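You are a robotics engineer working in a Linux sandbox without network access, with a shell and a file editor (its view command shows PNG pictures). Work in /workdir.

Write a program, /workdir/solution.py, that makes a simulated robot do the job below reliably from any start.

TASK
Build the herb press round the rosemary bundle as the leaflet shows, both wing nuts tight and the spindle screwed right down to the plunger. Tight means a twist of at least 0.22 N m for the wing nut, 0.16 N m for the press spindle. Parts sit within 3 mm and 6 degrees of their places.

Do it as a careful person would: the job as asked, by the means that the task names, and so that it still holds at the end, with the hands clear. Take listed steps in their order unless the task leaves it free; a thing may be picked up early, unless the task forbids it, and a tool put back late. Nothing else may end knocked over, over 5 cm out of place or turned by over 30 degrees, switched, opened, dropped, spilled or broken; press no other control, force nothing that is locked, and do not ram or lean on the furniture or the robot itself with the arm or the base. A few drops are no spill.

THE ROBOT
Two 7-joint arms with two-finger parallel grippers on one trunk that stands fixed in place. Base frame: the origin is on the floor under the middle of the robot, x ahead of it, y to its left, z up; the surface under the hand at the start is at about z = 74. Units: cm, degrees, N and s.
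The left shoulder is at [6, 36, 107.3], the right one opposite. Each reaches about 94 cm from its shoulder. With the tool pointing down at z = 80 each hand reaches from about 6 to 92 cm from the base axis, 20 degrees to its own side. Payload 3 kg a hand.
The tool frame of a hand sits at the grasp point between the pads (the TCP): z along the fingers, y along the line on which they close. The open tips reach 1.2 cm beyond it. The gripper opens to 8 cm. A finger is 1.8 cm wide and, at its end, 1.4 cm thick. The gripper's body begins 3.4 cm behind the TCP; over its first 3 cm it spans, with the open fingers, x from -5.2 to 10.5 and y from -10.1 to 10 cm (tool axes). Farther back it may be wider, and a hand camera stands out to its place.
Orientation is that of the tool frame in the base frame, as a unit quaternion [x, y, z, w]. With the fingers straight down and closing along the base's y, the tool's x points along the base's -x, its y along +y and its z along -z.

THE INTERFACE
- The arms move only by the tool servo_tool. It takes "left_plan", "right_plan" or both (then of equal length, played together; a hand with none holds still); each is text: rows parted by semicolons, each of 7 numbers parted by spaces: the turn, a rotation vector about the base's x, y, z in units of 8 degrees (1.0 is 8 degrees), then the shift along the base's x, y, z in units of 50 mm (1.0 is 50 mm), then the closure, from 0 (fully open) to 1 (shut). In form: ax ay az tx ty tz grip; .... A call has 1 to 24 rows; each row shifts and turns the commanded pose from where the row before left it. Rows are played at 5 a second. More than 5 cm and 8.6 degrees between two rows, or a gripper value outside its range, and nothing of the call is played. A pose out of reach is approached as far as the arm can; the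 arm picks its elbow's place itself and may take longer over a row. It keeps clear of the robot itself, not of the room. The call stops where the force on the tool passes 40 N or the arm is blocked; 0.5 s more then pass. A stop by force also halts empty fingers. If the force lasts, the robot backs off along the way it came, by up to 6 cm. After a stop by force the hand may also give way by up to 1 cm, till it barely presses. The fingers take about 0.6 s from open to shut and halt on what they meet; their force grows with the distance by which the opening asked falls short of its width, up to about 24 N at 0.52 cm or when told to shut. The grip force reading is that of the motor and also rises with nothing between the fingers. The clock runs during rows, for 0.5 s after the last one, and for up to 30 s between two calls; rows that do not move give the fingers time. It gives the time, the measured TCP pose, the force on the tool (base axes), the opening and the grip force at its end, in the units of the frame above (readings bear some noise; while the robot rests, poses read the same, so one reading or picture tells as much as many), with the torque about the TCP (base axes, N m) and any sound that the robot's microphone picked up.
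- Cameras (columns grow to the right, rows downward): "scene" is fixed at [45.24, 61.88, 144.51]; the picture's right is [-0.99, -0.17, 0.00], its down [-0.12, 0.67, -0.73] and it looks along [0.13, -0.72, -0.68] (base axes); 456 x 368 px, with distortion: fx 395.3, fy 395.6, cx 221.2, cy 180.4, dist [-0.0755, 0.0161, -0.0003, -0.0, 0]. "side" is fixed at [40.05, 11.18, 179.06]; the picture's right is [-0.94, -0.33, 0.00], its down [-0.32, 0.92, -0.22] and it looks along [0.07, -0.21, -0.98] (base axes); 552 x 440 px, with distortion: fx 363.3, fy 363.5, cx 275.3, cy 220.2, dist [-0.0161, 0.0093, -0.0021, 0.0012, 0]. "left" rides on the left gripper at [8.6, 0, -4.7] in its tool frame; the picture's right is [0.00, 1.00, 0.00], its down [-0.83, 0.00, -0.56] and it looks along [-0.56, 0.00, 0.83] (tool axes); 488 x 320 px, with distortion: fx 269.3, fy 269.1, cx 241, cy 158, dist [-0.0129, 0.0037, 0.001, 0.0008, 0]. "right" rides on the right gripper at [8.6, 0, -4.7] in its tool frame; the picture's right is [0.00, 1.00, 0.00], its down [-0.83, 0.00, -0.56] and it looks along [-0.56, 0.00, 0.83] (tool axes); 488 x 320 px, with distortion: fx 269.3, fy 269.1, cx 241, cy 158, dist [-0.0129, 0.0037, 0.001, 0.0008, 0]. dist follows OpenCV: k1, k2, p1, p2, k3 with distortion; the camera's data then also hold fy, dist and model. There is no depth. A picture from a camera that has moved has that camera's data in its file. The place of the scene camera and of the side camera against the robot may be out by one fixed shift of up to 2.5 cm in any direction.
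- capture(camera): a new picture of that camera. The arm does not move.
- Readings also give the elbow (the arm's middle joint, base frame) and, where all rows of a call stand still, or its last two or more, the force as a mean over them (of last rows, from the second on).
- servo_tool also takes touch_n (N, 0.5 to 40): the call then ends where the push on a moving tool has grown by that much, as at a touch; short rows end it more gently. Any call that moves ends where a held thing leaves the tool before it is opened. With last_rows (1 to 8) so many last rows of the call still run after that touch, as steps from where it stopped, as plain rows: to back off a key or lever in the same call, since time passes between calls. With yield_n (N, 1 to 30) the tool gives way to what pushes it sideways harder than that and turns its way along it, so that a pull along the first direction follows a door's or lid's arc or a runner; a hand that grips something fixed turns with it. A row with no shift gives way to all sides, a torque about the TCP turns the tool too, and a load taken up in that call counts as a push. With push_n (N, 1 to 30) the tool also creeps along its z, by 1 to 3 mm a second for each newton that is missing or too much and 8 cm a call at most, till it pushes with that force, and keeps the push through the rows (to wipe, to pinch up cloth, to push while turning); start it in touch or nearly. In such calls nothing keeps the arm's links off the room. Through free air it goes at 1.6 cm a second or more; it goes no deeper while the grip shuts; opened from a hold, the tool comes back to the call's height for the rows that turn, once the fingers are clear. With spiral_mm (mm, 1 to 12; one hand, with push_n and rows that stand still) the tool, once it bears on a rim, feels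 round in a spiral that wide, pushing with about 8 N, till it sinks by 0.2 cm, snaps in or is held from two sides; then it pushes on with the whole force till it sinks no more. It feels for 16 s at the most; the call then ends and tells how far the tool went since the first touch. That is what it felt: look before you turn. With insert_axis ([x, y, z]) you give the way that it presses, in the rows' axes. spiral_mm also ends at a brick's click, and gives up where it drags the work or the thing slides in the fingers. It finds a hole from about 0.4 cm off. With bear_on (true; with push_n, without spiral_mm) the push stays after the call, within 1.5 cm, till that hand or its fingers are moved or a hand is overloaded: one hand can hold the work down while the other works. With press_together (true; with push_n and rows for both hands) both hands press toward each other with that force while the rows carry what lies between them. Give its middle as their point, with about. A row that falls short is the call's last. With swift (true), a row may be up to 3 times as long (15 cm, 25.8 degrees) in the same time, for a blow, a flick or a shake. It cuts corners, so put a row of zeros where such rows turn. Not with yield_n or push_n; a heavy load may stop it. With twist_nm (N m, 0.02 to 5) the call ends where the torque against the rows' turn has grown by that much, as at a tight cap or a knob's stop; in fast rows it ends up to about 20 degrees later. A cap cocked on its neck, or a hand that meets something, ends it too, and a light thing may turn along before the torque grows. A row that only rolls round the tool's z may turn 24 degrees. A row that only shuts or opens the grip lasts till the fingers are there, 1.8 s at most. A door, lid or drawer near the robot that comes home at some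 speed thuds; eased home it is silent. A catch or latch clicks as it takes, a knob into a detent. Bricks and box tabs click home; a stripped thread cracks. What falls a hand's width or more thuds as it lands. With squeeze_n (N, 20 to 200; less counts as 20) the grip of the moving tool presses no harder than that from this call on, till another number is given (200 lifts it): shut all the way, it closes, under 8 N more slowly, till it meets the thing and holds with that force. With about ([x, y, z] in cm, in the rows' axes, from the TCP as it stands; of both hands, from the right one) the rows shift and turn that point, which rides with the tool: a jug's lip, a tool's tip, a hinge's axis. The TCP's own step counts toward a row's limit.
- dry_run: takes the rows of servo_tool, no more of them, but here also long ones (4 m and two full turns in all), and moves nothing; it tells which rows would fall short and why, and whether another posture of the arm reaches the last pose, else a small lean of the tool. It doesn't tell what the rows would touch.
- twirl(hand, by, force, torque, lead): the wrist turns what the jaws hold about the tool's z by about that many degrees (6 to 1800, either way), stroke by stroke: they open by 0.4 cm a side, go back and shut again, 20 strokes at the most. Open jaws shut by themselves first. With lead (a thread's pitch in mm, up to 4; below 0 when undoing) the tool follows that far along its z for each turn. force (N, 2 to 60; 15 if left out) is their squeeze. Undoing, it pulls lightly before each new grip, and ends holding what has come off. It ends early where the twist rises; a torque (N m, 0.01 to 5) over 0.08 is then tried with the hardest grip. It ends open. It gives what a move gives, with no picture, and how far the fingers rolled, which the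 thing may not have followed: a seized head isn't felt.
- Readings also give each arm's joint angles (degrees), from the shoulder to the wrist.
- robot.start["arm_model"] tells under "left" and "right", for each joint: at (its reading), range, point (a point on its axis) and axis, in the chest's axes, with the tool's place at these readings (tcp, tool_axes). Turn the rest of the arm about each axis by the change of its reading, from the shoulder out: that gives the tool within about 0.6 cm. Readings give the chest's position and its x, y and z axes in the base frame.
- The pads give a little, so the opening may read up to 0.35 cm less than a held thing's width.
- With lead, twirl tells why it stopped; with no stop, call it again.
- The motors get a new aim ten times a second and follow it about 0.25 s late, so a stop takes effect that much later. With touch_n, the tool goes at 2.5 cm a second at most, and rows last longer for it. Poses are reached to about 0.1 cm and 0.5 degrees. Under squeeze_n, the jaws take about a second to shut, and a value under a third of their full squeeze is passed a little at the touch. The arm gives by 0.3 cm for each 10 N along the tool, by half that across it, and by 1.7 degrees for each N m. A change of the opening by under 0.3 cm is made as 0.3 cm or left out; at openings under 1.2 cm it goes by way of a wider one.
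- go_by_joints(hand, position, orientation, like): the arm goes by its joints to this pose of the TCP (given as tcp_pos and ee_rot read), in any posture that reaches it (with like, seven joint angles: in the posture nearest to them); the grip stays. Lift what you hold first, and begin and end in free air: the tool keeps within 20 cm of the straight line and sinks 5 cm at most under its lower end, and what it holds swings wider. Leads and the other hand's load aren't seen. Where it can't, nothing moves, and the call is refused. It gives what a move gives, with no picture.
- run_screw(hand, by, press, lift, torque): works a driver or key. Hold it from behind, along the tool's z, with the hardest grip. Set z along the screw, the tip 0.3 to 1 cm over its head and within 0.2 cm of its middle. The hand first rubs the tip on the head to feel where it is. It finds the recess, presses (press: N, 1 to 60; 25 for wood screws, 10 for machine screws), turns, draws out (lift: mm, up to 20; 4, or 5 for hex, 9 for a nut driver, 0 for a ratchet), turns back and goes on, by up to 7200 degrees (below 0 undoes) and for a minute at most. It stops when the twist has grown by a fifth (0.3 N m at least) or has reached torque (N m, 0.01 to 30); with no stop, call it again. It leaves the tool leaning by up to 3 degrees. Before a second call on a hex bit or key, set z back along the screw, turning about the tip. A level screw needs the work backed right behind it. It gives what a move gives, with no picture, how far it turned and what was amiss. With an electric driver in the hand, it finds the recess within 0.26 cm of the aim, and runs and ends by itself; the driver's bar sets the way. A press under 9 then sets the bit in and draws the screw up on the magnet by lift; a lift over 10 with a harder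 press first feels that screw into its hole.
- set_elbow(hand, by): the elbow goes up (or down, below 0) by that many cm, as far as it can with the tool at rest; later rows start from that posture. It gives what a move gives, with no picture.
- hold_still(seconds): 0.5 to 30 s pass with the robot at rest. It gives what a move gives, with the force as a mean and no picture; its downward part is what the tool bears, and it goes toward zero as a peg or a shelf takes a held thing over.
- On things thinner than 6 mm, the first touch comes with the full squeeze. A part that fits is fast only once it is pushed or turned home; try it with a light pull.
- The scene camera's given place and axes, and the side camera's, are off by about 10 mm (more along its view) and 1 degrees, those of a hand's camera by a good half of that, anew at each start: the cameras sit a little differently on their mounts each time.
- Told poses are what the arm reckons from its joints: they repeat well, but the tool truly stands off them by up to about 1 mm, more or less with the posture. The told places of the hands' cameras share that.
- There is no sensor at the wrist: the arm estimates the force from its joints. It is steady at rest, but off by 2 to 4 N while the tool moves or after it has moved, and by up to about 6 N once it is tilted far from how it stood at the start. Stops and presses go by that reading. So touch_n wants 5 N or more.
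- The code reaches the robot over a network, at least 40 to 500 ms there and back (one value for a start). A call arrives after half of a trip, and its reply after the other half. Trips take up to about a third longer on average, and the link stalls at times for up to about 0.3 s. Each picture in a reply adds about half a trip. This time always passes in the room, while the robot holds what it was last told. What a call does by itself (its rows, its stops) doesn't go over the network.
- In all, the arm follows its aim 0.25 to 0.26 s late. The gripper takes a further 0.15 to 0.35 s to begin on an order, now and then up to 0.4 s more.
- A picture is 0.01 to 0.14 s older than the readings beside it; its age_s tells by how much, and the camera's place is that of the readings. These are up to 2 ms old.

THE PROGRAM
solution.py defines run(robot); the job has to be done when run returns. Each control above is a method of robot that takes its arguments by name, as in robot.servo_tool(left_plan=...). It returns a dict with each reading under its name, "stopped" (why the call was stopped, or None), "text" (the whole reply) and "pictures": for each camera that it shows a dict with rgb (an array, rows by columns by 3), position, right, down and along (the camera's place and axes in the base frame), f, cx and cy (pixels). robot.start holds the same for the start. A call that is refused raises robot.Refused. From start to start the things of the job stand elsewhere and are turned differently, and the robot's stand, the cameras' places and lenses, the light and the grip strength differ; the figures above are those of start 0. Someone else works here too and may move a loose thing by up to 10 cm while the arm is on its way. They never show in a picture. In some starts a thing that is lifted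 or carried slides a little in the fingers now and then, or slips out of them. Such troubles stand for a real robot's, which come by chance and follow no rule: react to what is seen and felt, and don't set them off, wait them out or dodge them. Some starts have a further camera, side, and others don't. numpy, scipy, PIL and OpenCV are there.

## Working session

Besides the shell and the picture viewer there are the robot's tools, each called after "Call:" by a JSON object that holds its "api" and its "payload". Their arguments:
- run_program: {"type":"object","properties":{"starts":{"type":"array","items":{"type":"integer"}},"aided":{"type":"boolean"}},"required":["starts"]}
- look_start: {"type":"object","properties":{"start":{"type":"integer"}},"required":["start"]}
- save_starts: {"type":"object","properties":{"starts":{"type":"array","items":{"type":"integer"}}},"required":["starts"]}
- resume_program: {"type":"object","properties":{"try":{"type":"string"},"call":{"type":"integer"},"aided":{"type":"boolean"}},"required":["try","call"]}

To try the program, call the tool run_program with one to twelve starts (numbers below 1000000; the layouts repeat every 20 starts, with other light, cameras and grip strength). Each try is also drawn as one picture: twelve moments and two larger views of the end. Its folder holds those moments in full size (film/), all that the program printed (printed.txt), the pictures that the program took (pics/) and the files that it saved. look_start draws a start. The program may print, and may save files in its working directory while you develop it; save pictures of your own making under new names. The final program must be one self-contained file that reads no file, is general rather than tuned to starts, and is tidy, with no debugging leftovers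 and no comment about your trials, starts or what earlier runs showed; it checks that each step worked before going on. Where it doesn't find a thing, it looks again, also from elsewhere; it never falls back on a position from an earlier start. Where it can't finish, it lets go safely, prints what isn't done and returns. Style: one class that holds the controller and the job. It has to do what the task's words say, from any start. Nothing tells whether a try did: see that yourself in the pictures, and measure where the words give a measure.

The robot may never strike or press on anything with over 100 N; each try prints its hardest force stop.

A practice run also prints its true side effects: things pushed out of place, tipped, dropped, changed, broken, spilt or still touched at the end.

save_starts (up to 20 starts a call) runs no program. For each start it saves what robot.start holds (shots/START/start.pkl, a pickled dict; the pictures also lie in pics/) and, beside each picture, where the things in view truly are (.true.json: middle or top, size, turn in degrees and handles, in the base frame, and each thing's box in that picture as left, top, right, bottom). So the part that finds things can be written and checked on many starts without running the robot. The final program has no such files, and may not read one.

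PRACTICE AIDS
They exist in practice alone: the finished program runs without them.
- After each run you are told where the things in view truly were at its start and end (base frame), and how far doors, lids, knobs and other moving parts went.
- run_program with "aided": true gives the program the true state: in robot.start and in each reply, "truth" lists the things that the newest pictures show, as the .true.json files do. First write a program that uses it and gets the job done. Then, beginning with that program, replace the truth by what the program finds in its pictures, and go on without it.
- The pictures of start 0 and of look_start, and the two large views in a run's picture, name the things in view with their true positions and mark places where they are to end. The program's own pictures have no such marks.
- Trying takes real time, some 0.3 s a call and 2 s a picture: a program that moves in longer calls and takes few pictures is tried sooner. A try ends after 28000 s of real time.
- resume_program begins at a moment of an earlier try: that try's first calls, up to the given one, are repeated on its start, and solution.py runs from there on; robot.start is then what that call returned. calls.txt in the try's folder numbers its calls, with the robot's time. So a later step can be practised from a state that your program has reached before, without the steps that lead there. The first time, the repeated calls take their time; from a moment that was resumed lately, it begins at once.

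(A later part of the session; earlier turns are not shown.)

```bash
cd /workdir; sed -n 420,808p src/40_press.py
```

```text
            least = max(min(costs.values()), 0.5)
            found.append((least, changed(spot, yaws=[yaw for yaw in costs if costs[yaw] < least + 0.5])))
            if sum(cost < 1 for cost, _ in found) == 4:
                break
        return [spot for _, spot in sorted(found, key=lambda pair: pair[0])[:4] if spot.yaws]

    def clear_spots(self, part, like):
        """Places on the boards with room round the part, turned like a pose and then about the upright, the best first."""
        points, turn, yaws, spots = self.scene(part).points, like[:3, :3], range(0, 360, 15), []
        tall = cKDTree(points[points[:, 2] > TABLE + BOARD + 0.2, :2])
        outline = part.cloud[thinned(len(part.cloud), 60)]
        for board in (self.part("left board"), self.part("right board")):
            stance = pose(turn=board.pose[:3, :3].T) @ pose([*(-turn @ part.middle)[:2], -(part.cloud @ turn[2]).min()], turn)
            spreads = np.array([apply(pose(turn=Z * yaw) @ stance, outline) for yaw in yaws])
            for at in grid((-10, -12, BOARD), (10, 12, BOARD), 2.5):
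                room = tall.query(apply(board.pose, spreads + at)[..., :2], distance_upper_bound=5)[0].min(axis=1).clip(max=5)
                room *= (np.abs(spreads + at)[..., :2] < board.solids[0].outline.max(axis=0) - 0.3).all(axis=(1, 2))
                free = [yaw for yaw, gap in zip(yaws, room) if gap > 1.5]
                if free:
                    far = np.linalg.norm(apply(board.pose, at) - centre(part)) / 5
                    spots.append((far - room.max(), place(board, at, 0.3, 0.3, yaws=free, snug=False, stance=stance)))
        return [spot for _, spot in sorted(spots, key=lambda pair: pair[0])]

    # Handling

    def grasp(self, part, way):
        """Looks at a part once more, goes down round it and closes the fingers; tells whether they hold it."""
        hand, grip, expected, part.pose = way.hand, way.grip, centre(part), part.pose @ way.flip
        self.take_turn(hand)
        self.closure[hand] = 1 - grip.opening / 8
        if not self.travel(hand, shifted(way.tool, 7 * way_out(way.tool))):
            return False
        if not self.confirm(part, self.look(hand)):
            part.score = 0
            return False
        if np.linalg.norm(centre(part) - expected) > 0.5:
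            return False
        tool = grip_pose(part, grip, way.yaw, self.floors())
        if grip.low:
            tool = shifted(tool, -Z * TIP_ROUNDING * np.sin(np.radians(leaning(tool))))
        self.move(hand, shifted(tool, 4.5 * way_out(tool)))
        self.move(hand, tool, 0.5, touch_n=9)
        if np.linalg.norm(self.aim[hand][:3, 3] - tool[:3, 3]) < 0.35:
            if grip.low:
                self.set_jaws(hand, *np.arange(grip.opening, max(grip.widths[0], 1.2), -0.4))
            self.set_jaws(hand, 0, squeeze_n=20 if part.kind == "bundle" else 200)
            if grip.widths[0] < self.width(hand) < grip.widths[1]:
                self.load = Record(part=part, hand=hand, grip=grip, held=inverse(tool) @ part.pose, taken=tool)
                return True
            self.set_jaws(hand, grip.opening)
        self.back_off(hand)
        self.setbacks[id(part), id(grip)] += 1
        part.score = 0
        return False

    def holding(self):
        """Tells whether the load is still in the fingers; if it isn't, its place is in doubt."""
        load = self.load
        if load and (self.width(load.hand) < load.grip.widths[0] or self.now[f"{load.hand}_finger_force"] < 6):
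            load.part.pose, load.part.score, self.load = self.aim[load.hand] @ load.held, 0, None
        return self.load is not None

    def release(self):
        """Opens the fingers where they are and draws back; the part's place is then in doubt."""
        load, self.load = self.load, None
        self.set_jaws(load.hand, load.grip.opening)
        load.part.pose, load.part.score = self.aim[load.hand] @ load.held, 0
        self.back_off(load.hand)

    def pick(self, part, way):
        """Takes a part and lifts it, unless it turns out to be fast; tells whether it is held."""
        if not self.grasp(part, way):
            return False
        self.back_off(way.hand, 6, touch_n=15)
        if self.holding() and self.now["stopped"]:
            self.move(way.hand, self.load.taken, 0.5, touch_n=20)
            self.release()
            self.setbacks[id(part), id(way.grip)] += 1
        if self.holding():
            self.measure_load(self.look(way.hand))
        return self.holding()

    def lower(self, hand, bottom, entry):
        """Goes straight down to just below a height or to a touch, slowly where one is expected."""
        start, heights = self.aim[hand], [self.aim[hand][2, 3]]
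        while heights[-1] > bottom - 0.15:
            wary = min(abs(heights[-1] - entry), abs(heights[-1] - bottom)) < 0.8
            heights.append(max(heights[-1] - (0.15 if wary else 0.45), bottom - 0.15))
        self.play({hand: [shifted(start, Z * (z - start[2, 3])) for z in heights[1:]]}, touch_n=6)
        self.aim[hand] = shifted(start, Z * (self.measured(hand)[2, 3] - start[2, 3]))

    def insert(self, hand, tool, target, taps):
        """Lowers the load into its place, tapping round for the opening where it meets a rim; tells whether it went in."""
        bottom, entry = tool[2, 3], tool[2, 3] - target.drop + target.entry
        enough = max(bottom + (0.25 if target.snug else 0.6), entry - 0.6)
        for aside in taps:
            self.move(hand, shifted(tool, aside + Z * (entry + 0.6 - bottom)), 0.4, touch_n=8)
            for _ in range(2):
                if self.holding() and not self.snagged() and self.aim[hand][2, 3] > bottom + 0.25:
                    self.lower(hand, bottom - (0.4 if target.thread else 0), entry)
            if not self.holding() or self.snagged() or not enough < self.aim[hand][2, 3] < entry + 0.4:
                break
        if target.thread is SPINDLE_THREAD:
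            return self.is_fast(hand) or self.feel_in(hand)
        return self.holding() and (self.aim[hand][2, 3] <= enough or self.is_fast(hand))

    def is_fast(self, hand):
        """Tells by a light pull whether the load is fast where it is."""
        start = self.aim[hand]
        if self.holding():
            self.move(hand, shifted(start, 0.9 * Z), 0.2, touch_n=10)
        return self.holding() and self.aim[hand][2, 3] < start[2, 3] + 0.4

    def feel_in(self, hand):
        """Presses the load down and circles with it for its hole; tells whether it is fast in there."""
        if self.holding():
            still = plan_text([self.aim[hand]] * 4, self.closure[hand])
            self.call("servo_tool", **{f"{hand}_plan": still}, push_n=8, spiral_mm=4, insert_axis=[0, 0, -1])
            self.aim[hand] = self.measured(hand)
        return self.is_fast(hand)

    def put(self, target):
        """Brings the load to a place and lowers it there; tells whether it arrived. The fingers stay shut."""
        hand, part, hover = self.load.hand, self.load.part, Z * (target.entry - target.drop + 2.5)
        missed = []
        for attempt in range(4):
            ways = self.placements(hand, self.load.held, self.load.grip.opening, target, self.scene())
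            ways.sort(key=lambda way: way.cost + 0.6 * sum(abs(wrap(way.yaw - yaw)) < 40 for yaw in missed))
            way = next((way for way in ways[:6] if self.in_reach(hand, shifted(way.tool, hover), way.tool)), None)
            if not way:
                return False
            arrived = self.travel(hand, shifted(way.tool, hover))
            view = self.look(hand)
            if not self.holding() or not (self.measure_load(view) or self.load.grip.rough):
                return False
            self.follow_press([view])
            if attempt and target.mate.mate:
                self.confirm(target.mate, view)
            tool = goal_pose(target, way.yaw, target.drop) @ inverse(self.load.held)
            if arrived and np.linalg.norm(tool[:3, 3] - way.tool[:3, 3]) < 1.8 and np.linalg.norm(turn_between(tool, way.tool)) < 8:
                self.move(hand, shifted(tool, hover), 0.6)
                tapping = attempt and target.snug and target.thread is not SPINDLE_THREAD
                if self.insert(hand, tool, target, TAPS if tapping else TAPS[:1]):
                    part.pose, part.views = goal_pose(target, way.yaw), []
                    return True
                if not self.holding():
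                    return False
                missed.append(way.yaw)
                self.move(hand, shifted(self.aim[hand], Z * max(tool[2, 3] + hover[2] - self.aim[hand][2, 3], 1)), 1.0)
        return False

    def let_go(self, target):
        """Opens the fingers, draws back and looks whether the part has stayed."""
        hand, part = self.load.hand, self.load.part
        self.set_jaws(hand, target.opening or self.load.grip.opening)
        self.load = None
        self.back_off(hand)
        self.closure[hand] = 0.0
        self.set_jaws(hand, 8)
        view = self.look(hand)
        self.follow_press([view])
        part.score = float(self.confirm(part, view) and self.is_at(part, target) if target.snug else self.confirm(part, view, SURE))

    def set_down(self, target=None):
        """Puts the load down: at a stopover on the way to a place, else on a clear spot as it hangs, else by touch alone."""
        hand, part = self.load.hand, self.load.part
        part.pose = shifted(self.load.taken, (self.aim[hand] - self.load.taken)[:3, 3]) @ self.load.held
        spots = self.lying_spots(part, part.pose) + self.clear_spots(part, part.pose)[:3]
        for spot in [*(self.stopovers(part, target) if target and not self.load.grip.rough else []), *spots]:
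            if self.holding() and self.put(spot):
                self.let_go(spot)
        if self.holding():
            spot = goal_pose(spots[0])[:3, 3] if spots else centre(self.part(f"{hand} board"))
            self.travel(hand, hand_down(spot + Z * (2 * part.radius + 2), swing_twist(self.aim[hand])[1]))
            self.lower(hand, spot[2] + 1.4, spot[2] + 2.5)
            self.release()

    def make_room(self, part):
        """For a part that no hand can get at: has it looked at again, and from the second time on moves a neighbour away."""
        part.score = 0
        self.setbacks[id(part)] += 1
        if self.setbacks[id(part)] > 5:
            raise RuntimeError(f"no hand can get at the {part.kind}")
        neighbours = [other for other in self.loose() if other is not part and self.setbacks[id(part)] > 1]
        for other in sorted(neighbours, key=lambda other: np.linalg.norm(centre(other) - centre(part)) - other.radius)[:2]:
            way = self.plan(other, self.pickups(other), None)
            if way and self.pick(other, way):
                self.set_down()
                return

    def is_at(self, part, target):
        """Tells whether a part sits in its place; one on a thread may still lean, or may have gone down some way."""
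        goal = goal_pose(target)
        aside, above = np.linalg.norm((centre(part) - apply(goal, part.middle))[:2]), (part.pose - goal)[2, 3]
        lean = angle_between(part.pose[:3, 2], Z)
        if target.thread:
            return aside < 0.6 and lean < 15 and -0.4 - target.thread.depth < above < 0.5
        askew = min(abs(wrap(bearing(part.pose[:, 0]) - bearing(goal[:, 0]) - yaw)) for yaw in target.yaws)
        return aside < (0.5 if len(part.views) > 1 else 0.3) and lean < 5 and -0.4 < above < 0.3 and askew < 8

    def carry(self, part, target):
        """Takes a part to its place, or to a stopover where it can't go there at once."""
        pickups = self.pickups(part)
        plans = ((goal, self.plan(part, pickups, goal)) for goal in chain([target], self.stopovers(part, target), [None]))
        goal, way = next((plan for plan in plans if plan[1]), (None, None))
        if not way:
            self.make_room(part)
        elif self.pick(part, way) and goal and self.put(goal):
            if goal.thread is not NUT_THREAD:
                self.let_go(goal)
        elif self.holding():
            self.set_down(target)

    def centre_bundle(self, bundle):
        """Where the bundle has landed off the press's middle, shifts the tube and so the bundle; tells whether that was tried."""
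        base, tube = self.part("base"), self.part("tube")
        tube.views = bundle.views or self.look_round(centre(bundle), 22)
        for part in (base, self.part("pan"), self.part("disc"), tube, bundle):
            fit_pose(part, tube.views, (0.15, 0.15, 1e-3, 1e-3, 1e-3, 1), self.others(part))
        off = (bundle.pose - base.pose)[:3, 3] * [1, 1, 0]
        if np.linalg.norm(off) < 0.19 or self.setbacks["centring"] > 2:
            return False
        self.setbacks["centring"] += 1
        way = self.plan(tube, [way for way in self.pickups(tube) if abs(way.grip.lean) < 15], None)
        if way and self.grasp(tube, way):
            self.move(way.hand, shifted(self.aim[way.hand], -off), 0.1, touch_n=8)
            self.release()
        tube.score, bundle.score = 1.0, 0
        return True

    def install(self, part, target):
        """Works on a part until it sits in its place, and is seated and tight if it has a thread."""
        tight, depth = not target.thread, target.thread.depth if target.thread else 0
        for _ in range(14):
            if not self.load:
                self.clear_doubts()
            if part.score < SURE and not self.find(part):
                raise RuntimeError(f"the {part.kind} can't be found")
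            goal = goal_pose(target, above=-depth)
            if not self.is_at(part, target):
                self.carry(part, target)
            elif not tight or (part.pose - goal)[2, 3] > 0.3:
                tight = self.screw_down(part, target)
            elif part.kind != "bundle" or not self.centre_bundle(part):
                part.mate = target.mate
                self.set_upright(part, goal[2, 3])
                off = (goal - part.pose)[:3, 3] * [1, 1, 0]
                part.pose = shifted(part.pose, unit(off) * min(np.linalg.norm(off), 0.12))
                return
        raise RuntimeError(f"the {part.kind} won't go into its place")

    def stroke(self, thread, angle, step, **options):
        """Turns the load clockwise by an angle, or to where the wrist's range ends; tells whether nothing stopped it."""
        hand, part = self.load.hand, self.load.part
        start, axis = self.aim[hand], part.pose[:3, 3]
        angle = np.clip(wrist_roll(hand, start)[0] + ROLL - 5, 0, angle)
        angles = np.linspace(0, angle, int(angle / step) + 2)[1:]
        self.play({hand: [shifted(turned(start, -Z * a, axis), -Z * 1.3 * thread.pitch * a / 360) for a in angles]}, **options)
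        angle = wrist_roll(hand, start)[0] - wrist_roll(hand, self.aim[hand])[0]
        part.pose = shifted(part.pose, -Z * thread.pitch * angle / 360)
        return not self.now["stopped"]

    def wrench(self, hand):
        """The force on a hand, and the torque about the upright."""
        return np.array([*self.now[f"{hand}_ft_force"], self.now[f"{hand}_moment"][2]])

    def screw_down(self, part, target):
        """Screws a part down, stroke by stroke; tells whether it has borne well over the twist asked."""
        thread, seated, tight = target.thread, goal_pose(target)[2, 3] - target.thread.depth, False
        if not self.load:
            way = self.plan(part, [way for way in self.pickups(part) if way.grip.lean == 0], None)
            if not way or not self.grasp(part, way):
                return False
        hand, height = self.load.hand, self.load.grip.tool[2, 3]
        self.move(hand, hand_down(part.pose[:3, 3] + Z * height, swing_twist(self.aim[hand])[1]), 0.3)
        idle = self.wrench(hand)
        for count in range(int(3 * thread.depth / thread.pitch) + 8):
            fast = count > 0 and part.pose[2, 3] - seated > 0.7 * thread.pitch + 0.1 + 0.1 * thread.depth
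            if not self.stroke(thread, 360, 20 if fast else 8, twist_nm=0.55 if fast else thread.torque + 0.2):
                for _ in range(9):
                    self.stroke(thread, 3.5, 8)
                    if (self.wrench(hand) - idle)[3] > thread.torque + 0.25:
                        break
            if not self.holding():
                break
            strained = self.wrench(hand)
            self.set_jaws(hand, thread.opening)
            strain = strained - self.wrench(hand)
            tight = strain[3] > thread.torque + 0.12
            if tight:
                break
            part.pose = shifted(part.pose, [*np.clip(0.012 * strain[:2], -0.15, 0.15), max(seated - part.pose[2, 3], 0)])
            roll, yaw = wrist_roll(hand, self.aim[hand])
            back = 0 if roll > 45 - ROLL else (ROLL - roll) // thread.flats * thread.flats
            level = hand_down(part.pose[:3, 3] + Z * height, yaw)
            self.play({hand: [level] + [turned(level, Z * a, level[:3, 3]) for a in np.linspace(0, back, int(back / 23) + 2)[1:]]})
            idle = self.wrench(hand)
            self.set_jaws(hand, 0)
        self.set_jaws(hand, thread.opening)
        self.load, part.score = None, 0
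        self.back_off(hand)
        return tight

    def wanted_shift(self):
        """The best free slide of the base: the left hand has to reach its middle, the right one both rods and the last parts.

        The ring and the rods stay behind the boards' front, and so well over the table.
        """
        base, scene = self.part("base"), self.scene(self.part("base"))
        spots = [("left", base.pose[:3, 3])] + [("right", apply(base.pose, X * x)) for x in (-ROD_SPREAD, ROD_SPREAD)]
        front = min(apply(board.pose, board.cloud)[:, 0].min() for board in self.others(base) if board.kind in FLOORS)
        plate, *works = (apply(base.pose, s.points)[:, 0].min() - front for s in base.solids)
        bar = apply(base.pose, np.outer(np.linspace(-9, 9, 7), X))
        late = np.array([centre(part) for part in self.parts if part.kind in ("nut", "spindle", "crossbar")])

        def drawback(shift):
            excess = max(np.linalg.norm((spot + shift - SHOULDER[hand])[:2]) for hand, spot in spots) - 77
            crowding = 14 - np.linalg.norm(late[:, None] - bar - shift, axis=2).min()
            return 4 * max(excess, 0) + 1.5 * max(crowding, 0) + 0.5 * max(-3 - plate - shift[0], 0) + np.linalg.norm(shift)

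        nearest = gaps(base.boxes[:1], base.pose, scene)[:-1]
        for shift in sorted(grid((-20, -10, 0), (0, 10, 0), 1), key=drawback):
            path = [shifted(base.pose, shift * share) for share in np.linspace(0, 1, 6)[1:]]
            if min(works) + shift[0] > -1.5 or shift[0] == 0:
                if all((gaps(base.boxes[:1], at, scene)[:-1] >= np.minimum(nearest - 0.01, 1.0)).all() for at in path):
                    return shift
        return np.zeros(3)

    def bring_base_near(self):
        """Slides the base, pinched by its ring, to where both hands can work on it."""
        base = self.part("base")
        for _ in range(4):
            self.clear_doubts()
            shift, scene = self.wanted_shift(), self.scene(base)
            if np.linalg.norm(shift) < 1.5:
                return
            shift = shift + unit(shift)
            ways = [way for way in self.pickups(base)
                    if all(np.isfinite(pose_cost(way.hand, shifted(way.tool, shift * share), 2, scene)) for share in (0.33, 0.66, 1))]
            way = self.plan(base, ways, None)
            if way and self.grasp(base, way):
                hand, start = way.hand, self.aim[way.hand]
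                self.play({hand: [shifted(start, Z * 0.1)] + leg(hand, shifted(start, Z * 0.1), shifted(start, shift + Z * 0.1), 0.8)})
                base.pose, base.score, self.load = shifted(base.pose, (self.aim[hand] - start)[:3, 3] * [1, 1, 0]), 0, None
                self.set_jaws(hand, 2)
                self.back_off(hand)

    # The job

    def places(self):
        """Where the parts go, in the leaflet's order."""
        base, part, rods = self.part("base"), self.part, (-ROD_SPREAD, ROD_SPREAD)
        return [place(base, (0, 0, 1.6), entry=0.5),
                place(part("pan"), (0, 0, 0.4), entry=1.1, drop=0.3, opening=6.5),
                place(part("disc"), (0, 0, 1.2), entry=0.9, opening=6.6),
                place(part("tube"), (0, 0, 0), entry=6, drop=3.7),
                place(part("tube"), (0, 0, 5), entry=1, drop=0.1),
                *[place(base, (x, 0, 1.6), entry=13.4, drop=1.8) for x in rods],
                place(base, (0, 0, 12.6), entry=2.4, yaws=BOTH_WAYS),
                *[place(base, (x, 0, 14.8), entry=0.2, thread=NUT_THREAD) for x in rods],
                place(part("crossbar"), (0, 0, 1.6), entry=0.2, thread=SPINDLE_THREAD)]

    def build(self):
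        self.first_look()
        self.bring_base_near()
        for kind, target in zip(ORDER, self.places()):
            loose = [part for part in self.loose() if part.kind == kind]
            self.install(max(loose, key=lambda part: part.score + 0.2 * part.pose[2, 2]), target)
            self.undone.pop(0)

    def finish(self):
        """Puts any load down and takes both hands away."""
        if self.holding():
            self.set_down()
        for hand in HANDS:
            self.travel(hand, PARKED[hand])


def run(robot):
    press = HerbPress(robot)
    for stage in (press.build, press.finish):
        try:
            stage()
        except Exception as trouble:
            print(f"Stopped: {trouble}.")
    if press.undone:
        print(f"Not fitted: {', '.join(press.undone)}.")
    else:
        print("The press is built, with both wing nuts and the spindle tight.")
```

```bash
cd /workdir; cat src/10_head.py src/20_shapes.py src/25_parts.py
```

```text
"""Builds the herb press round the rosemary bundle, in the order of its leaflet.

Lengths are in cm and angles in degrees. Poses are 4 x 4 matrices in the robot's base frame,
unless a name says that they are relative to the tool or to the press.
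"""
from collections import Counter
from contextlib import suppress
from itertools import chain, combinations, product
from types import SimpleNamespace as Record

import cv2
import numpy as np
from scipy.optimize import least_squares
from scipy.spatial import cKDTree
from scipy.spatial.transform import Rotation

HANDS = ("left", "right")
X, Y, Z = np.eye(3)
inverse = np.linalg.inv


def changed(record, **changes):
    return Record(**{**vars(record), **changes})


def unit(v):
    v = np.asarray(v, float)
    return v / np.maximum(np.linalg.norm(v, axis=-1, keepdims=True), 1e-9)


def pose(at=(0, 0, 0), turn=(0, 0, 0)):
    """The pose at a point, turned by a rotation vector or a rotation matrix."""
    turn = np.asarray(turn, float)
    out = np.eye(4)
    out[:3, :3] = turn if turn.ndim == 2 else cv2.Rodrigues(np.radians(turn))[0]
    out[:3, 3] = at
    return out


def frame(at, z, x):
    """The pose at a point with the given z axis and its x axis as near to x as can be."""
    z = unit(z)
    x = unit(x - z * np.dot(x, z))
    return pose(at, np.column_stack([x, np.cross(z, x), z]))


def apply(a, points):
    return np.asarray(points, float) @ a[:3, :3].T + a[:3, 3]


def shifted(a, by):
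    return pose(a[:3, 3] + by, a[:3, :3])


def turned(a, turn, about):
    """The pose turned about a point by a rotation vector."""
    return pose(about, turn) @ pose(-np.asarray(about, float)) @ a


def turn_between(a, b):
    return Rotation.from_matrix(b[:3, :3] @ a[:3, :3].T).as_rotvec(degrees=True)


def heading(angle):
    angle = np.radians(angle)
    return np.stack([np.cos(angle), np.sin(angle), np.zeros_like(angle)], axis=-1)


def bearing(v):
    return np.degrees(np.arctan2(v[1], v[0]))


def angle_between(u, v):
    return np.degrees(np.arccos(np.clip(np.dot(unit(u), unit(v)), -1, 1)))


def wrap(angle, period=360.0):
    return (angle + period / 2) % period - period / 2


def hand_down(at, yaw=0.0):
    """The tool pointing down; at yaw 0 its camera is on the robot's side."""
    return frame(at, -Z, -heading(yaw))


def leaning(tool):
    return angle_between(tool[:3, 2], -Z)


def swing_twist(tool):
    """Splits a tool's orientation into its lean from straight down and its yaw."""
    lean = unit(np.cross(-Z, tool[:3, 2])) * leaning(tool)
    return lean, bearing(-(pose(turn=-lean) @ tool)[:3, 0])


def loop_samples(corners, gap):
    """Evenly spread points along a closed polygon, with the direction of the polygon at each."""
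    sides = np.roll(corners, -1, axis=0) - corners
    lengths = np.linalg.norm(sides, axis=1)
    ends = np.cumsum(lengths)
    count = max(int(ends[-1] / gap), 10)
    along = (np.arange(count) + 0.5) * ends[-1] / count
    k = np.searchsorted(ends, along)
    return corners[k] + sides[k] * (1 - (ends[k] - along) / lengths[k])[:, None], unit(sides[k])


def circle(radius, count=96, start=0.0):
    return radius * heading(start + np.arange(count) * 360.0 / count)[:, :2]


def rounded_box(half_x, half_y, radius):
    signs = np.repeat([[1, 1], [-1, 1], [-1, -1], [1, -1]], 6, axis=0)
    return circle(radius, 24, 7.5) + signs * [half_x - radius, half_y - radius]


def solid(colour, section, z0, z1, bore=0.0, place=None, gap=0.3):
    """A prism along z over a convex outline, or a cylinder where the section is a radius; it may be bored."""
    place = np.eye(4) if place is None else place
    radius = section if np.isscalar(section) else 0.0
    outline = circle(radius) if radius else np.array(section, float)
    normals = unit((np.roll(outline, -1, axis=0) - outline) @ [[0, -1], [1, 0]])
    loops = [outline] + ([circle(bore)] if bore else [])
    edges = [loop_samples(np.column_stack([loop, np.full(len(loop), z)]), gap) for loop in loops for z in (z0, z1)]
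    rim = loop_samples(np.column_stack([outline, np.zeros(len(outline))]), 2 * gap)[0]
    levels = np.linspace(z0, z1, 2 * int((z1 - z0) / gap / 2 + 1) + 1)[1::2]
    inner = rim.mean(axis=0) + bore * unit(rim)
    shares = np.linspace(0, 1, 2 * int(np.linalg.norm(rim - inner, axis=1).min() / gap / 2 + 1) + 1)[1::2]
    skin = [rim + Z * z for z in levels] + [inner + (rim - inner) * s + Z * z for s in shares for z in (z0, z1)]
    return Record(colour=colour, place=place, back=inverse(place), radius=radius, bore=bore, z0=z0, z1=z1, gap=gap,
                  outline=outline, normals=normals, offsets=(normals * outline).sum(axis=1), skin=apply(place, np.vstack(skin)),
                  points=apply(place, np.vstack([e[0] for e in edges])),
                  tangents=np.vstack([e[1] for e in edges]) @ place[:3, :3].T)


def block(x0, x1, y0, y1, z0, z1):
    return solid("any", [(x0, y0), (x1, y0), (x1, y1), (x0, y1)], z0, z1, gap=1.0)


def cylinder_span(start, way, radius):
    a = np.maximum((way[:, :2] ** 2).sum(axis=1), 1e-12)
    b = (start[:, :2] * way[:, :2]).sum(axis=1)
    root = np.sqrt(np.maximum(b * b - a * ((start[:, :2] ** 2).sum(axis=1) - radius ** 2), 0))
    return (-b - root) / a, (-b + root) / a


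def hidden(solids, points, eye, grow=-0.03):
    """Tells which points lie behind or inside the solids, seen from the eye."""
    out = np.zeros(len(points), bool)
    for s in solids:
        start = apply(s.back, points)
        way = apply(s.back, eye) - start
        way[np.abs(way) < 1e-9] = 1e-9
        low, high = (s.z0 - grow - start[:, 2]) / way[:, 2], (s.z1 + grow - start[:, 2]) / way[:, 2]
        enter, leave = np.maximum(np.minimum(low, high), 0), np.minimum(np.maximum(low, high), 1)
        if s.radius:
            near, far = cylinder_span(start, way, s.radius + grow)
        else:
            rate = way[:, :2] @ s.normals.T + 1e-12
            cross = (s.offsets + grow - start[:, :2] @ s.normals.T) / rate
            near, far = np.where(rate < 0, cross, -1).max(axis=1), np.where(rate > 0, cross, 2).min(axis=1)
        enter, leave = np.maximum(enter, near), np.minimum(leave, far)
        inside = leave - enter
        if s.bore:
            near, far = cylinder_span(start, way, max(s.bore - grow, 0))
            inside -= np.maximum(np.minimum(leave, far) - np.maximum(enter, near), 0)
        out |= inside > 1e-4
    return out


def contour(solids, eye):
    """The edges and outlines of solids that the eye can see: points and their tangents."""
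    points, tangents = [s.points for s in solids], [s.tangents for s in solids]
    for s in solids:
        if s.z1 - s.z0 > 2.5 * s.gap:
            levels = np.arange(s.z0 + s.gap / 2, s.z1, s.gap)
            facing = s.normals @ apply(s.back, eye)[:2] > s.offsets
            for foot in s.outline[facing != np.roll(facing, 1)]:
                points.append(apply(s.place, [*foot, 0] + np.outer(levels, Z)))
                tangents.append(np.tile(s.place[:3, 2], (len(levels), 1)))
    points, tangents = np.vstack(points), np.vstack(tangents)
    seen = ~hidden(solids, points, eye)
    return points[seen], tangents[seen]


def project(view, points):
    """Pixels and depths of points of the base frame."""
    local = (points - view.eye[:3, 3]) @ view.eye[:3, :3]
    depth = local[..., 2]
    x, y = (np.clip(local[..., k] / np.maximum(depth, 1e-3), -1.6, 1.6) for k in (0, 1))
    k1, k2, p1, p2, k3 = view.dist
    r2 = x * x + y * y
    gain = 1 + r2 * (k1 + r2 * (k2 + r2 * k3))
    u = x * gain + 2 * p1 * x * y + p2 * (r2 + 2 * x * x)
    v = y * gain + 2 * p2 * x * y + p1 * (r2 + 2 * y * y)
    return np.stack([u, v], axis=-1) * view.focal + view.centre, depth


def sample(image, pixels):
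    """The image's values at an array of pixels, which has two leading dimensions."""
    return cv2.remap(image, pixels.astype(np.float32), None, cv2.INTER_LINEAR, borderMode=cv2.BORDER_REPLICATE)


def wing(turn):
    outline = [(0.7, 0.12), (1.36, 0.39), (1.95, 1.35), (1.71, 2.18), (1.13, 2.1), (0.7, 1.0)]
    return solid("glinting", outline, -0.18, 0.18, place=pose(turn=Z * turn) @ pose(turn=X * 90), gap=0.15)


def knob(radius, z0, z1):
    outline = np.stack([circle(radius, 6, 30 + aside) for aside in (-4, 4)], axis=1).reshape(-1, 2)
    return solid("black", outline, z0, z1, gap=0.2)


def pair(colour, radius, z0, z1, gap):
    return [solid(colour, radius, z0, z1, place=pose(X * x), gap=gap) for x in (-ROD_SPREAD, ROD_SPREAD)]


TABLE = 74.0
BOARD = 0.8
ROD_SPREAD = 7.8
SHAPES = {
    "base": [solid("teal", rounded_box(10, 6.4, 1.5), 0, 1.45, gap=0.5), solid("teal", 5.8, 1.45, 2.25, 5.17, gap=0.5),
             *pair("steel", 0.4, 1.45, 14.9, 0.4)],
    "pan": [solid("mirroring", 5.1, 0, 3.2, 4.8, gap=0.4), solid("steel", 4.8, 0, 0.4, gap=0.6), solid("steel", 0.4, 0.4, 1.4)],
    "disc": [solid("white", 3.0, 0, 2.1, 2.55), solid("white", 2.55, 0, 1.2, 0.43)],
    "tube": [solid("mirroring", 2.5, 0, 6, 2.23)],
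    "bundle": [solid("green", 2.02, 0.5, 4.5), solid("green", 1.57, 0, 5)],
    "plunger": [solid("red", 2.12, 0, 0.78), solid("red", 0.88, 0.78, 3.4)],
    "sleeve": [solid("black", 0.93, 0, 11, 0.57)],
    "crossbar": [solid("brown", rounded_box(9.5, 1.6, 0.55), 0, 1.4, 0.6), solid("brass", 1.3, 1.4, 1.8, 0.72, gap=0.2),
                 *pair("black", 0.43, 1.35, 1.4, 0.2)],
    "nut": [solid("glinting", 0.84, 0, 1.2, 0.42, gap=0.15), wing(0), wing(180)],
    "spindle": [solid("glinting", 0.55, 0, 6.55, gap=0.2), knob(2.28, 6.55, 7.91), knob(1.98, 7.91, 8.2)],
    "left board": [solid("wood", rounded_box(13.5, 15.5, 0.05), 0, 0.8, gap=1.0)],
    "right board": [solid("wood", rounded_box(13.5, 15.5, 0.05), 0, 0.8, gap=1.0),
                    solid("wood", rounded_box(1.8, 1.8, 0.05), 0.8, 4.3, 0.6, pose([8, 3, 0]), gap=0.8),
                    *[solid("wood", 0.35, 0.8, 3.0, place=pose([x, 7, 0]), gap=1.0) for x in (-9, -2)]],
}
COLOURS = {
    "teal": [(-0.39, -0.05, -0.7), (0.17, 0.17, 0.7)],
    "wood": [(0.2, 0.34, -0.4), (0.08, 0.13, 0.45)],
    "green": [(0.06, 0.33, -0.56), (0.07, 0.14, 0.5)],
    "red": [(0.9, 0.16, -0.9), (0.33, 0.3, 0.7)],
    "brown": [(0.3, 0.3, -1.15), (0.12, 0.2, 0.35)],
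    "brass": [(0.23, 0.68, -0.74), (0.12, 0.18, 0.55)],
    "black": [(0.04, 0.05, -1.45), (0.14, 0.2, 0.5)],
    "steel": [(0.02, 0.04, -0.35), (0.1, 0.16, 0.8)],
    "white": [(0.0, 0.03, -0.1), (0.08, 0.13, 0.55)],
}
```

```bash
cd /workdir; cat src/35_search.py; cat lab2.py; cat t55.py
```

```text
def describe(view, white):
    """Adds to a view its maps: of what the fingers leave free, of the edges' directions and of the likeness to each colour."""
    height, width = view.image.shape[:2]
    pixels = np.mgrid[:width:4, :height:4].T
    ways = apply(CAMERA, 30 * rays(view, pixels.reshape(-1, 2)))
    free = ~hidden(view.fingers, ways, CAMERA[:3, 3], grow=0.3).reshape(pixels.shape[:2])
    view.free = np.pad(np.kron(free, np.ones((4, 4)))[2:height - 2, 2:width - 2], 2).astype(np.float32)
    dx, dy = (cv2.Sobel(view.image, -1, *order, scale=0.125) / (view.image + 25) for order in ((1, 0), (0, 1)))
    xx, yy, xy = (dx * dx).sum(axis=2), (dy * dy).sum(axis=2), (dx * dy).sum(axis=2)
    field = np.dstack([xx - yy, 2 * xy, xx + yy]) * (view.free / (xx + yy + 0.04 ** 2))[..., None]
    view.fields = [cv2.GaussianBlur(field[..., :2], (0, 0), blur)[::2, ::2].copy() for blur in (2.5, 7)]
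    shades, wide = tints(view.image, white), cv2.GaussianBlur(field, (0, 0), 4)
    likeness = {name: np.exp(-0.5 * (((shades - np.float32(mean)) / np.float32(spread)) ** 2).sum(axis=2))
                for name, (mean, spread) in COLOURS.items()}
    busy = np.clip((wide[..., 2] - np.hypot(wide[..., 0], wide[..., 1])) / 0.15, 0, 1)
    background = tints(cv2.resize(cv2.medianBlur(np.uint8(view.image[::2, ::2]), 21), (width, height)), white)
    distinct = np.clip(np.linalg.norm((shades - background) / (0.09, 0.14, 0.22), axis=2) - 0.25, 0, 1)
    likeness["glinting"] = np.sqrt(busy * distinct) * (0.3 + 0.7 * likeness["steel"])
    likeness["mirroring"] = np.maximum(likeness["steel"], 0.25 + 0.35 * busy)
    view.likeness = {name: np.uint8(255 * like + 0.5) for name, like in likeness.items()}


def without(view, parts):
    """A copy of a view in whose maps the known parts are blanked out, but for the flat ones that others may lie on."""
    free = np.ones(view.image.shape[:2], np.float32)
    for part in parts:
        for s in part.solids[2 if part.kind == "base" else 1 if part.kind in FLOORS else 0:]:
            pixels, depth = project(view, apply(part.pose, s.points))
            if depth.min() > 3:
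                cv2.fillConvexPoly(free, cv2.convexHull(pixels.round().astype(np.int32)), 0)
    return changed(view, free=view.free * cv2.erode(free, np.ones((5, 5))))


def thinned(count, most):
    return np.unique((np.arange(most) * 0.618034 % 1 * count).astype(int))[:count]


def look_scores(part, turn, spots, views, coarse=False):
    """How well the part, so turned and with its middle at each of the spots, meets the pictures' edges and colours."""
    edges, colours = np.zeros((2, len(spots), 2))
    skins = [(s.colour, s.skin[thinned(len(s.skin), 1 + 30 // len(part.solids))]) for s in part.solids]
    tiles = np.unique(np.floor((spots[:, :2] - spots[:, :2].min(axis=0)) / 14) @ [100, 1], return_inverse=True)[1]
    for tile in range(tiles.max() + 1):
        chosen = np.nonzero(tiles == tile)[0]
        middle = spots[chosen].mean(axis=0)
        at, shifts = pose(middle - turn @ part.middle, turn), (spots[chosen] - middle)[:, None]
        for view in views:
            pixel, depth = project(view, middle)
            margin = view.focal[0] * (part.radius + np.abs(shifts).max()) / max(depth, 1)
            if not 3 < depth < 62 or (np.abs(pixel - view.centre) > view.centre + margin).any():
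                continue
            points, tangents = contour(part.solids, apply(inverse(at), view.eye[:3, 3]))
            if not len(points):
                continue
            some = thinned(len(points), 64)
            world = apply(at, points[some])
            du, dv = unit(project(view, world + 0.02 * tangents[some] @ turn.T)[0] - project(view, world)[0]).T
            pixels = project(view, world + shifts)[0]
            field, free = sample(view.fields[1 if coarse or depth < 14 else 0], pixels / 2), sample(view.free, pixels)
            met = field[..., 0] * (dv * dv - du * du) - field[..., 1] * 2 * du * dv
            edges[chosen] += np.mean([free * met, free], axis=2).T
            for colour, skin in skins:
                pixels = project(view, apply(at, skin) + shifts)[0]
                free = sample(view.free, pixels)
                colours[chosen] += np.mean([free * sample(view.likeness[colour], pixels) / 255, free], axis=2).T / len(skins)
    least = min(0.6 * len(views), 1.2 + 0.25 * len(views)) or 1
    return edges[:, 0] / np.maximum(edges[:, 1], least), colours[:, 0] / np.maximum(colours[:, 1], least)


def ground(places, floors):
    """The height of the table, or of a flat thing on it, at each place."""
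    height = np.full(places.shape[:-1], TABLE)
    for floor in floors:
        plate, local = floor.solids[0], (places[..., :2] - floor.pose[:2, 3]) @ floor.pose[:2, :2]
        height[(np.abs(local) < plate.outline.max(axis=0)).all(axis=-1)] = TABLE + plate.z1
    return height


def resting(part, turn, places, floors):
    """Where the middle of a part, so turned, comes to rest at each place."""
    points = (part.cloud - part.middle) @ turn.T
    points = points[points[:, 2] < points[:, 2].min() + 1.7]
    points = np.vstack([points[thinned(len(points), 80)], points[points[:, 2].argmin()]])
    return np.column_stack([places, (ground(places[:, None] + points[:, :2], floors) - points[:, 2]).max(axis=1)])


def grid(low, high, step):
    """Points that fill a box of any dimension."""
    return np.mgrid[tuple(slice(a, b + 1e-6, step) for a, b in zip(low, high))].reshape(len(low), -1).T


def overlap(part, others):
    """The share of a part that lies within the ground or within other things that are known to be there."""
    points = apply(part.pose, part.cloud[thinned(len(part.cloud), 150)])
    near = [other for other in others
            if other.score > LIKELY and np.linalg.norm(centre(other) - centre(part)) < other.radius + part.radius]
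    inside = points[:, 2] < ground(points, [other for other in near if other.kind in FLOORS]) - 0.4
    for other in near:
        own = apply(inverse(other.pose), points)
        inside |= hidden(other.solids[other.kind in FLOORS:], own, own + 0.01 * Z, grow=-0.2)
    return inside.mean()


def rate(part, views, slack, others, **how):
    """Fits a part to the views and gives it a score, near 1 where its edges and colours are all there and it has room."""
    share = fit_pose(part, views, slack, others, **how)
    colour = look_scores(part, part.pose[:3, :3], centre(part)[None], views)[1][0]
    part.score = share / FULL_SHARE * min(1, colour / 0.3) * np.clip(1.2 - 4 * overlap(part, others), 0, 1)
    return part.score


def best_fit(part, choices, views, others, slack=(1, 1, 0.4, 10, 10, 10), count=4, **how):
    """A copy of the part at the best of many poses, given as pairs of an orientation and spots for its middle."""
    options = []
    for turn, spots in choices:
        edges, colours = look_scores(part, turn, spots, views)
        merit = edges * (colours + 0.2)
        options.append((merit.max(), pose(spots[merit.argmax()] - turn @ part.middle, turn)))
    trials = [changed(part, pose=at) for _, at in sorted(options, key=lambda option: -option[0])[:count]]
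    for keep in (1 + count // 5, 1):
        trials = sorted(trials, key=lambda trial: -rate(trial, views, slack, others, **how))[:keep]
    return trials[0]


def search(kind, views, area, others, tries=8):
    """The likeliest poses of a kind of part that rests within an area, as parts with a score, the best first."""
    part, stances, found = make_part(kind, np.eye(4)), STANCES[kind], []
    floors = [other for other in others if other.kind in FLOORS and kind not in FLOORS]
    blanked = [without(view, others) for view in views]
    large = part.radius > 8
    places = grid(*area, 1.5 if large else 0.8)
    rough = np.zeros(len(places))
    for turn in stances.rough:
        edges, colours = look_scores(part, turn, resting(part, turn, places, floors), blanked, large)
        rough = np.maximum(rough, (np.maximum(edges, 0) + stances.lenience) * colours)
    while not found or (len(found) < tries and rough.max() > 0 and found[-1].score <= SURE):
        place = places[rough.argmax()]
        rough[np.linalg.norm(places - place, axis=1) < 2.5] = 0
        near = grid(place - 2.4, place + 2.4, 0.6) if part.radius > 4 else grid(place - 1.2, place + 1.2, 0.4)
        nearest = np.argsort([np.linalg.norm(view.eye[:3, 3] - [*place, TABLE]) for view in views])
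        seeing = [k for k in nearest if in_sight(views[k], np.array([[*place, TABLE + 2]]))[0]][:6]
        choices = [(turn, resting(part, turn, near, floors)) for turn in stances.all]
        found.append(best_fit(part, choices, [blanked[k] for k in seeing], others))
        found[-1].views = [views[k] for k in seeing]
    return sorted(found, key=lambda trial: -trial.score)


def right_way_round(board, views):
    """The pose of a board, turned by half a turn if its stand is seen better that way."""
    poses = [board.pose @ pose(turn=Z * flip) for flip in (0, 180)]
    return max(poses, key=lambda at: fit_pose(make_part("stand", at, board.solids[1:2]), views, (0.2, 0.2, 0.1, 1, 1, 2)))


def slid(part, view, slides):
    """A copy of a held part, moved down the pads by the one of the slides that the picture shows best."""
    down, trials = -unit(Z - view.tool[:3, 1] * view.tool[2, 1]), []
    for by in slides:
        trial = changed(part, pose=shifted(part.pose, down * by))
        trial.score = fit_pose(trial, [view], (0.05, 0.05, 0.12, 0.2, 0.3, 1.5), (), view.tool, (2, 1.5, 1)) / FULL_SHARE
        points, tangents = visible_edges(view, trial, ())
        if len(points):
            match = match_edges(view, trial.pose, points, tangents, 1)
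            across = np.abs(unit(match.pull) @ down)
            trials.append((trial, (match.met - 0.3) @ across, across.sum(), 0.04 * by if by > 0 else -0.15 * by))
    most = max([5] + [count for _, _, count, _ in trials])
    return max(trials, key=lambda t: 0.5 * t[0].score + t[1] / most - t[3], default=[changed(part, score=0)])[0]


def swung(part, view, anyhow):
    """A copy of a held part at the best of the poses to which it may have swung, or tumbled anyhow, between the pads."""
    tool, held = view.tool, inverse(view.tool) @ part.pose
    swings = [pose(turn=[0, y, z]) for y in range(-48, 49, 8) for z in ((0, -20, 20, -40, 40) if anyhow else (0,))]
    rolls = [pose(turn=Z * roll) for roll in (range(0, 180, 20) if anyhow else (0,))]
    slides = grid((-1.5, 0, -0.9), (1.5, 0, 1.5), 0.3) @ tool[:3, :3].T
    poses = [tool @ swing @ held @ roll for swing in swings for roll in rolls]
    return best_fit(part, [(at[:3, :3], apply(at, part.middle) + slides) for at in poses], [view], (), LOOSE[anyhow], 6, axes=tool)


def find_leaflet(cloud, behind):
    """The leaflet, a card that stands like a tent behind some x, from the points seen in space."""
    cloud = cloud[(cloud[:, 2] > TABLE + 2) & (cloud[:, 0] > behind)]
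    cloud = cloud[thinned(len(cloud), 600)]
    votes = [(0, 0.0, behind + 8, [-60, 60])]
    for yaw in range(-30, 31):
        depth = cloud @ heading(yaw) - (cloud[:, 2] - TABLE) * LEAFLET.slope
        close = np.abs(depth - depth[:, None]) < 0.5
        if len(cloud) and close.sum(axis=1).max() > 8:
            k = close.sum(axis=1).argmax()
            low, high = np.percentile(cloud[close[k]] @ heading(yaw + 90), [4, 96])
            votes.append((close[k].sum(), yaw, depth[k], [min(low, high - LEAFLET.width), max(high, low + LEAFLET.width)]))
    _, yaw, depth, (low, high) = max(votes)
    section = LEAFLET.height * np.array([(0, 0), (2 * LEAFLET.slope, 0), (LEAFLET.slope, 1)])
    card = solid("white", section, -high, -low, place=pose(turn=X * 90), gap=1.0)
    return changed(make_part("leaflet", pose(TABLE * Z + (depth - 0.7) * heading(yaw), Z * yaw), [card]), score=1.0)


def spun(step, span=360, tilts=(0,), rolls=(0,)):
    """Orientations: rolled about the part's own axis, tilted about its x axis and then turned about the upright."""
    return [(pose(turn=Z * yaw) @ pose(turn=X * tilt) @ pose(turn=Z * roll))[:3, :3]
            for yaw in np.arange(0, span, step) for tilt in tilts for roll in rolls]


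def round_stances(*fallen, span=360):
    upright = [np.eye(3)]
    return Record(rough=upright + spun(span / 6, span, fallen), lenience=0.05,
                  all=upright + spun(45, tilts=[14]) + spun(12, span, fallen))


FULL_SHARE = 0.7
SURE, FAIR, LIKELY, MISSING = 0.8, 0.66, 0.45, 0.33
LOOSE = {False: (0.25, 0.05, 0.25, 1.5, 6, 1.5), True: (0.3, 0.15, 0.3, 10, 10, 10)}
FLOORS = ("left board", "right board", "base")
LEAFLET = Record(width=42, height=26.5, slope=0.364)
STANCES = {
    "left board": Record(rough=spun(8, 180), all=spun(3, 180), lenience=0.02),
    "right board": Record(rough=spun(8, 180), all=spun(3, 360), lenience=0.02),
    "base": Record(rough=spun(20, 180), all=spun(6, 180), lenience=0.1),
    "pan": round_stances(),
    "disc": round_stances(),
    "tube": round_stances(90, span=180),
    "bundle": round_stances(90, span=180),
    "plunger": round_stances(116),
    "sleeve": round_stances(90, span=180),
    "crossbar": Record(rough=spun(15, 180), all=spun(6, 180, tilts=[-90, -20, 0, 20, 90]), lenience=0.1),
    "nut": Record(rough=spun(90, tilts=[90]), lenience=0.3,
                  all=spun(20, 180) + spun(20, tilts=[90], rolls=[-54, -18, 0, 18, 54]) + spun(20, tilts=[123])),
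    "spindle": Record(rough=spun(30, tilts=[75]), all=spun(15, 60) + spun(12, tilts=[70, 79], rolls=[-20, 0, 20]), lenience=0.1),
}
import pickle,glob,sys,os,time
for f in sorted(glob.glob('/workdir/src/*.py')): exec(compile(open(f).read(),f,'exec'))
TRUE = {'base':'press base','pan':'drip pan','disc':'drain disc','tube':'sieve tube','bundle':'rosemary bundle','plunger':'red plunger','crossbar':'wooden crossbar','sleeve':'black sleeve','nut':'wing nut','spindle':'press spindle'}
np.set_printoptions(precision=2,suppress=True,linewidth=200)
def r2(v,n=2): return '['+' '.join(f'{x:.{n}f}' for x in np.ravel(v))+']'
class Log:
    def __init__(s,run):
        s.dir=sorted(glob.glob(f'/workdir/runs/{run}'))[-1]
        s.d=pickle.load(open(s.dir+'/log.pkl','rb')); s.raw=s.d['views']; s.cache={}
    def view(s,k):
        if k not in s.cache:
            l=s.raw[k]; pic=dict(l['pic']); pic['rgb']=cv2.imdecode(pic['rgb'],1)
            v=make_view(pic,l['hand'],l['width']); v.rgb=pic['rgb']
            v.tool=shifted(v.tool,-s.d['bias'][v.hand]); v.eye=v.tool@s.d['mounts'][v.hand]; describe(v,s.d['white'][v.hand]); v.no=k
            s.cache[k]=v
        return s.cache[k]
    def parts(s,k):
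        out=[make_part(kind,p.copy()) if kind!='leaflet' else s.leaflet() for kind,p,m in s.raw[k]['parts']]
        for p,(_,_,m) in zip(out,s.raw[k]['parts']): p.score=1.0; p.mate=out[0] if m else None
        if out and all(p.kind!='leaflet' for p in out): out.append(s.leaflet())
        return out
    def leaflet(s):
        c=s.d['leaflet']
        if isinstance(c,dict): return Record(**{**c,'solids':[Record(**x) for x in c['solids']]})
        f=c[c[:,2]<74.1]; a=unit(f[-1]-f[0]); yaw=bearing(a)-90; h=LEAFLET.height
        card=solid("white",h*np.array([(0,0),(2*LEAFLET.slope,0),(LEAFLET.slope,1)]),-np.linalg.norm(f[-1]-f[0]),0,place=pose(turn=X*90),gap=1.0)
        return changed(make_part("leaflet",pose(f[0],Z*yaw),[card]),score=1.0)
    def truth(s,k,kind,near):
        l=[t for t in s.raw[k]['truth'] or [] if t['name']==TRUE[kind]]
        return min(l,key=lambda t:np.linalg.norm(np.subtract(t['centre'],near))) if l else None
    def press(s,k):
        class R: start={'left_tcp_pos':[45,48,104],'right_tcp_pos':[45,-48,104],'left_ee_rot':[0,1,0,0],'right_ee_rot':[0,1,0,0],'text':''}
        p=HerbPress(R()); p.parts=s.parts(k); p.mounts=s.d['mounts']; p.in_reach=lambda *a:True; p.working=s.raw[k]['hand']
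        return p
def draw(v,parts,sc=2,crop=None,pad=10,size=None,others=None):
    im=cv2.resize((255*(v.rgb[:,:,::-1]/255.)**0.75).astype(np.uint8),None,fx=sc,fy=sc,interpolation=cv2.INTER_CUBIC); U=[]
    for p in parts:
        e=visible_edges(v,p,parts if others is None else others)
        if not len(e[0]): continue
        m=match_edges(v,p.pose,*e,1)
        if crop is None or p is crop: U.append(m.pixels)
        for u,o,w in zip(m.pixels,m.offset,m.met):
            cv2.circle(im,tuple(np.round(((u+.5)*sc-.5)*4).astype(int)),4,(0,255,0) if w>0.3 else (0,0,255),-1,cv2.LINE_AA,2)
    if crop is not None and U:
        U=np.vstack(U); c=(U.min(0)+U.max(0))/2; r=(U.max(0)-U.min(0)).max()/2+pad
        im=cv2.getRectSubPix(im,(int(2*r*sc),)*2,tuple(c*sc))
    if size: im=cv2.resize(im,(size,size),interpolation=cv2.INTER_AREA)
    return im[::-1,::-1].copy()
def tile(ims,cols,name):
    h,w=max(i.shape[0] for i in ims),max(i.shape[1] for i in ims)
    ims=[np.pad(i,((0,h-i.shape[0]),(0,w-i.shape[1]),(0,0))) for i in ims]
    while len(ims)%cols: ims.append(np.zeros_like(ims[0]))
    cv2.imwrite(f'/workdir/v/{name}.png',np.vstack([np.hstack(ims[i:i+cols]) for i in range(0,len(ims),cols)]))
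def label(im,t): return cv2.putText(im,str(t),(4,16),0,0.55,(0,255,255),1,cv2.LINE_AA)
import re
def closer_calls(L,kind):
    """(start n, guess centre, view numbers, result line) of each look_closer."""
    lines=open(L.dir+'/out.txt').read().split('\n'); out=[]
    for i,l in enumerate(lines):
        m=re.search(r'> look_closer '+kind+r' \[(\S+) (\S+) (\S+)\].* n=(\d+)',l)
        if not m: continue
        res=next((x for x in lines[i:] if '< look_closer' in x),'')
        cnt=next((int(re.search(r'list(\d+)',x).group(1)) for x in lines[i:] if '< look_round' in x),0)
        n=int(m.group(4)); ks=[k for k,r in enumerate(L.raw) if r['n']>n][:cnt]
        if ks: out.append((n,np.array([float(m.group(j)) for j in (1,2,3)]),ks,res.strip()))
    return out
# whole job planned offline from a logged survey
from lab2 import *
from multiprocessing import Pool
def simulate(p,part,target,out,n=6):
    for _ in range(n):
        pk=p.pickups(part)
        for i,g in enumerate(chain([target],p.stopovers(part,target),[None])):
            w=p.plan(part,pk,g)
            if w: break
        if not w: out.append('NOWAY'); return False
        part.pose=part.pose@w.flip; held=inverse(w.tool)@part.pose
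        if not g:
            spots=p.lying_spots(part,part.pose)+p.clear_spots(part,part.pose)[:3]
            g=next((s for s in [*([] if w.grip.rough else p.stopovers(part,target)),*spots] if p.placements(w.hand,held,w.grip.opening,s,p.scene(part))),None)
            if not g: out.append('NOSPOT'); return False
            out.append('rough')
        end=p.placements(w.hand,held,w.grip.opening,g,p.scene(part))[0]
        part.pose=goal_pose(g,end.yaw); p.working=w.hand
        out.append(f'{w.hand[0]}{w.grip.lean or ""}:{w.cost:.1f}>{"" if g is target else f"BAR{g.offset[0,3]:.0f}/" if g.mate.kind=="crossbar" else "blk" if g.offset[2,3]>2 else "brd"}{end.cost:.1f}')
        if g is target:
            part.mate=g.mate
            if g.thread: part.pose=shifted(part.pose,-Z*g.thread.depth)
            return True
    out.append('LOOP')
def one(d):
    L=Log(os.path.basename(d)); t0=time.time()
    if len(L.raw)<17: return
    p=L.press(16); b=p.part('base'); sh=p.wanted_shift(); out=[r2(sh[:2],0)]
    if np.linalg.norm(sh)>=1.5:
        sh=sh+unit(sh); scene=p.scene(b)
        ways=[way for way in p.pickups(b) if all(np.isfinite(pose_cost(way.hand, shifted(way.tool, sh * share), 2, scene)) for share in (0.33, 0.66, 1))]
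        out.append(f'drag {len(ways)} {ways[0].cost:.1f}' if ways else 'NODRAG')
        if ways: b.pose=shifted(b.pose,sh)
    for kind,T in zip(ORDER,p.places()):
        part=next(q for q in p.loose() if q.kind==kind); out.append('|'+kind[:3])
        if not simulate(p,part,T,out):
            part.pose=goal_pose(T); part.mate=T.mate
    print(d[5:],' '.join(out),'%.0fs'%(time.time()-t0),flush=True)
if __name__=='__main__':
    ds=[d for pat in sys.argv[1:] for d in sorted(glob.glob('runs/'+pat)) if os.path.exists(d+'/log.pkl')]
    with Pool(2) as P: P.map(one,ds,1)
```

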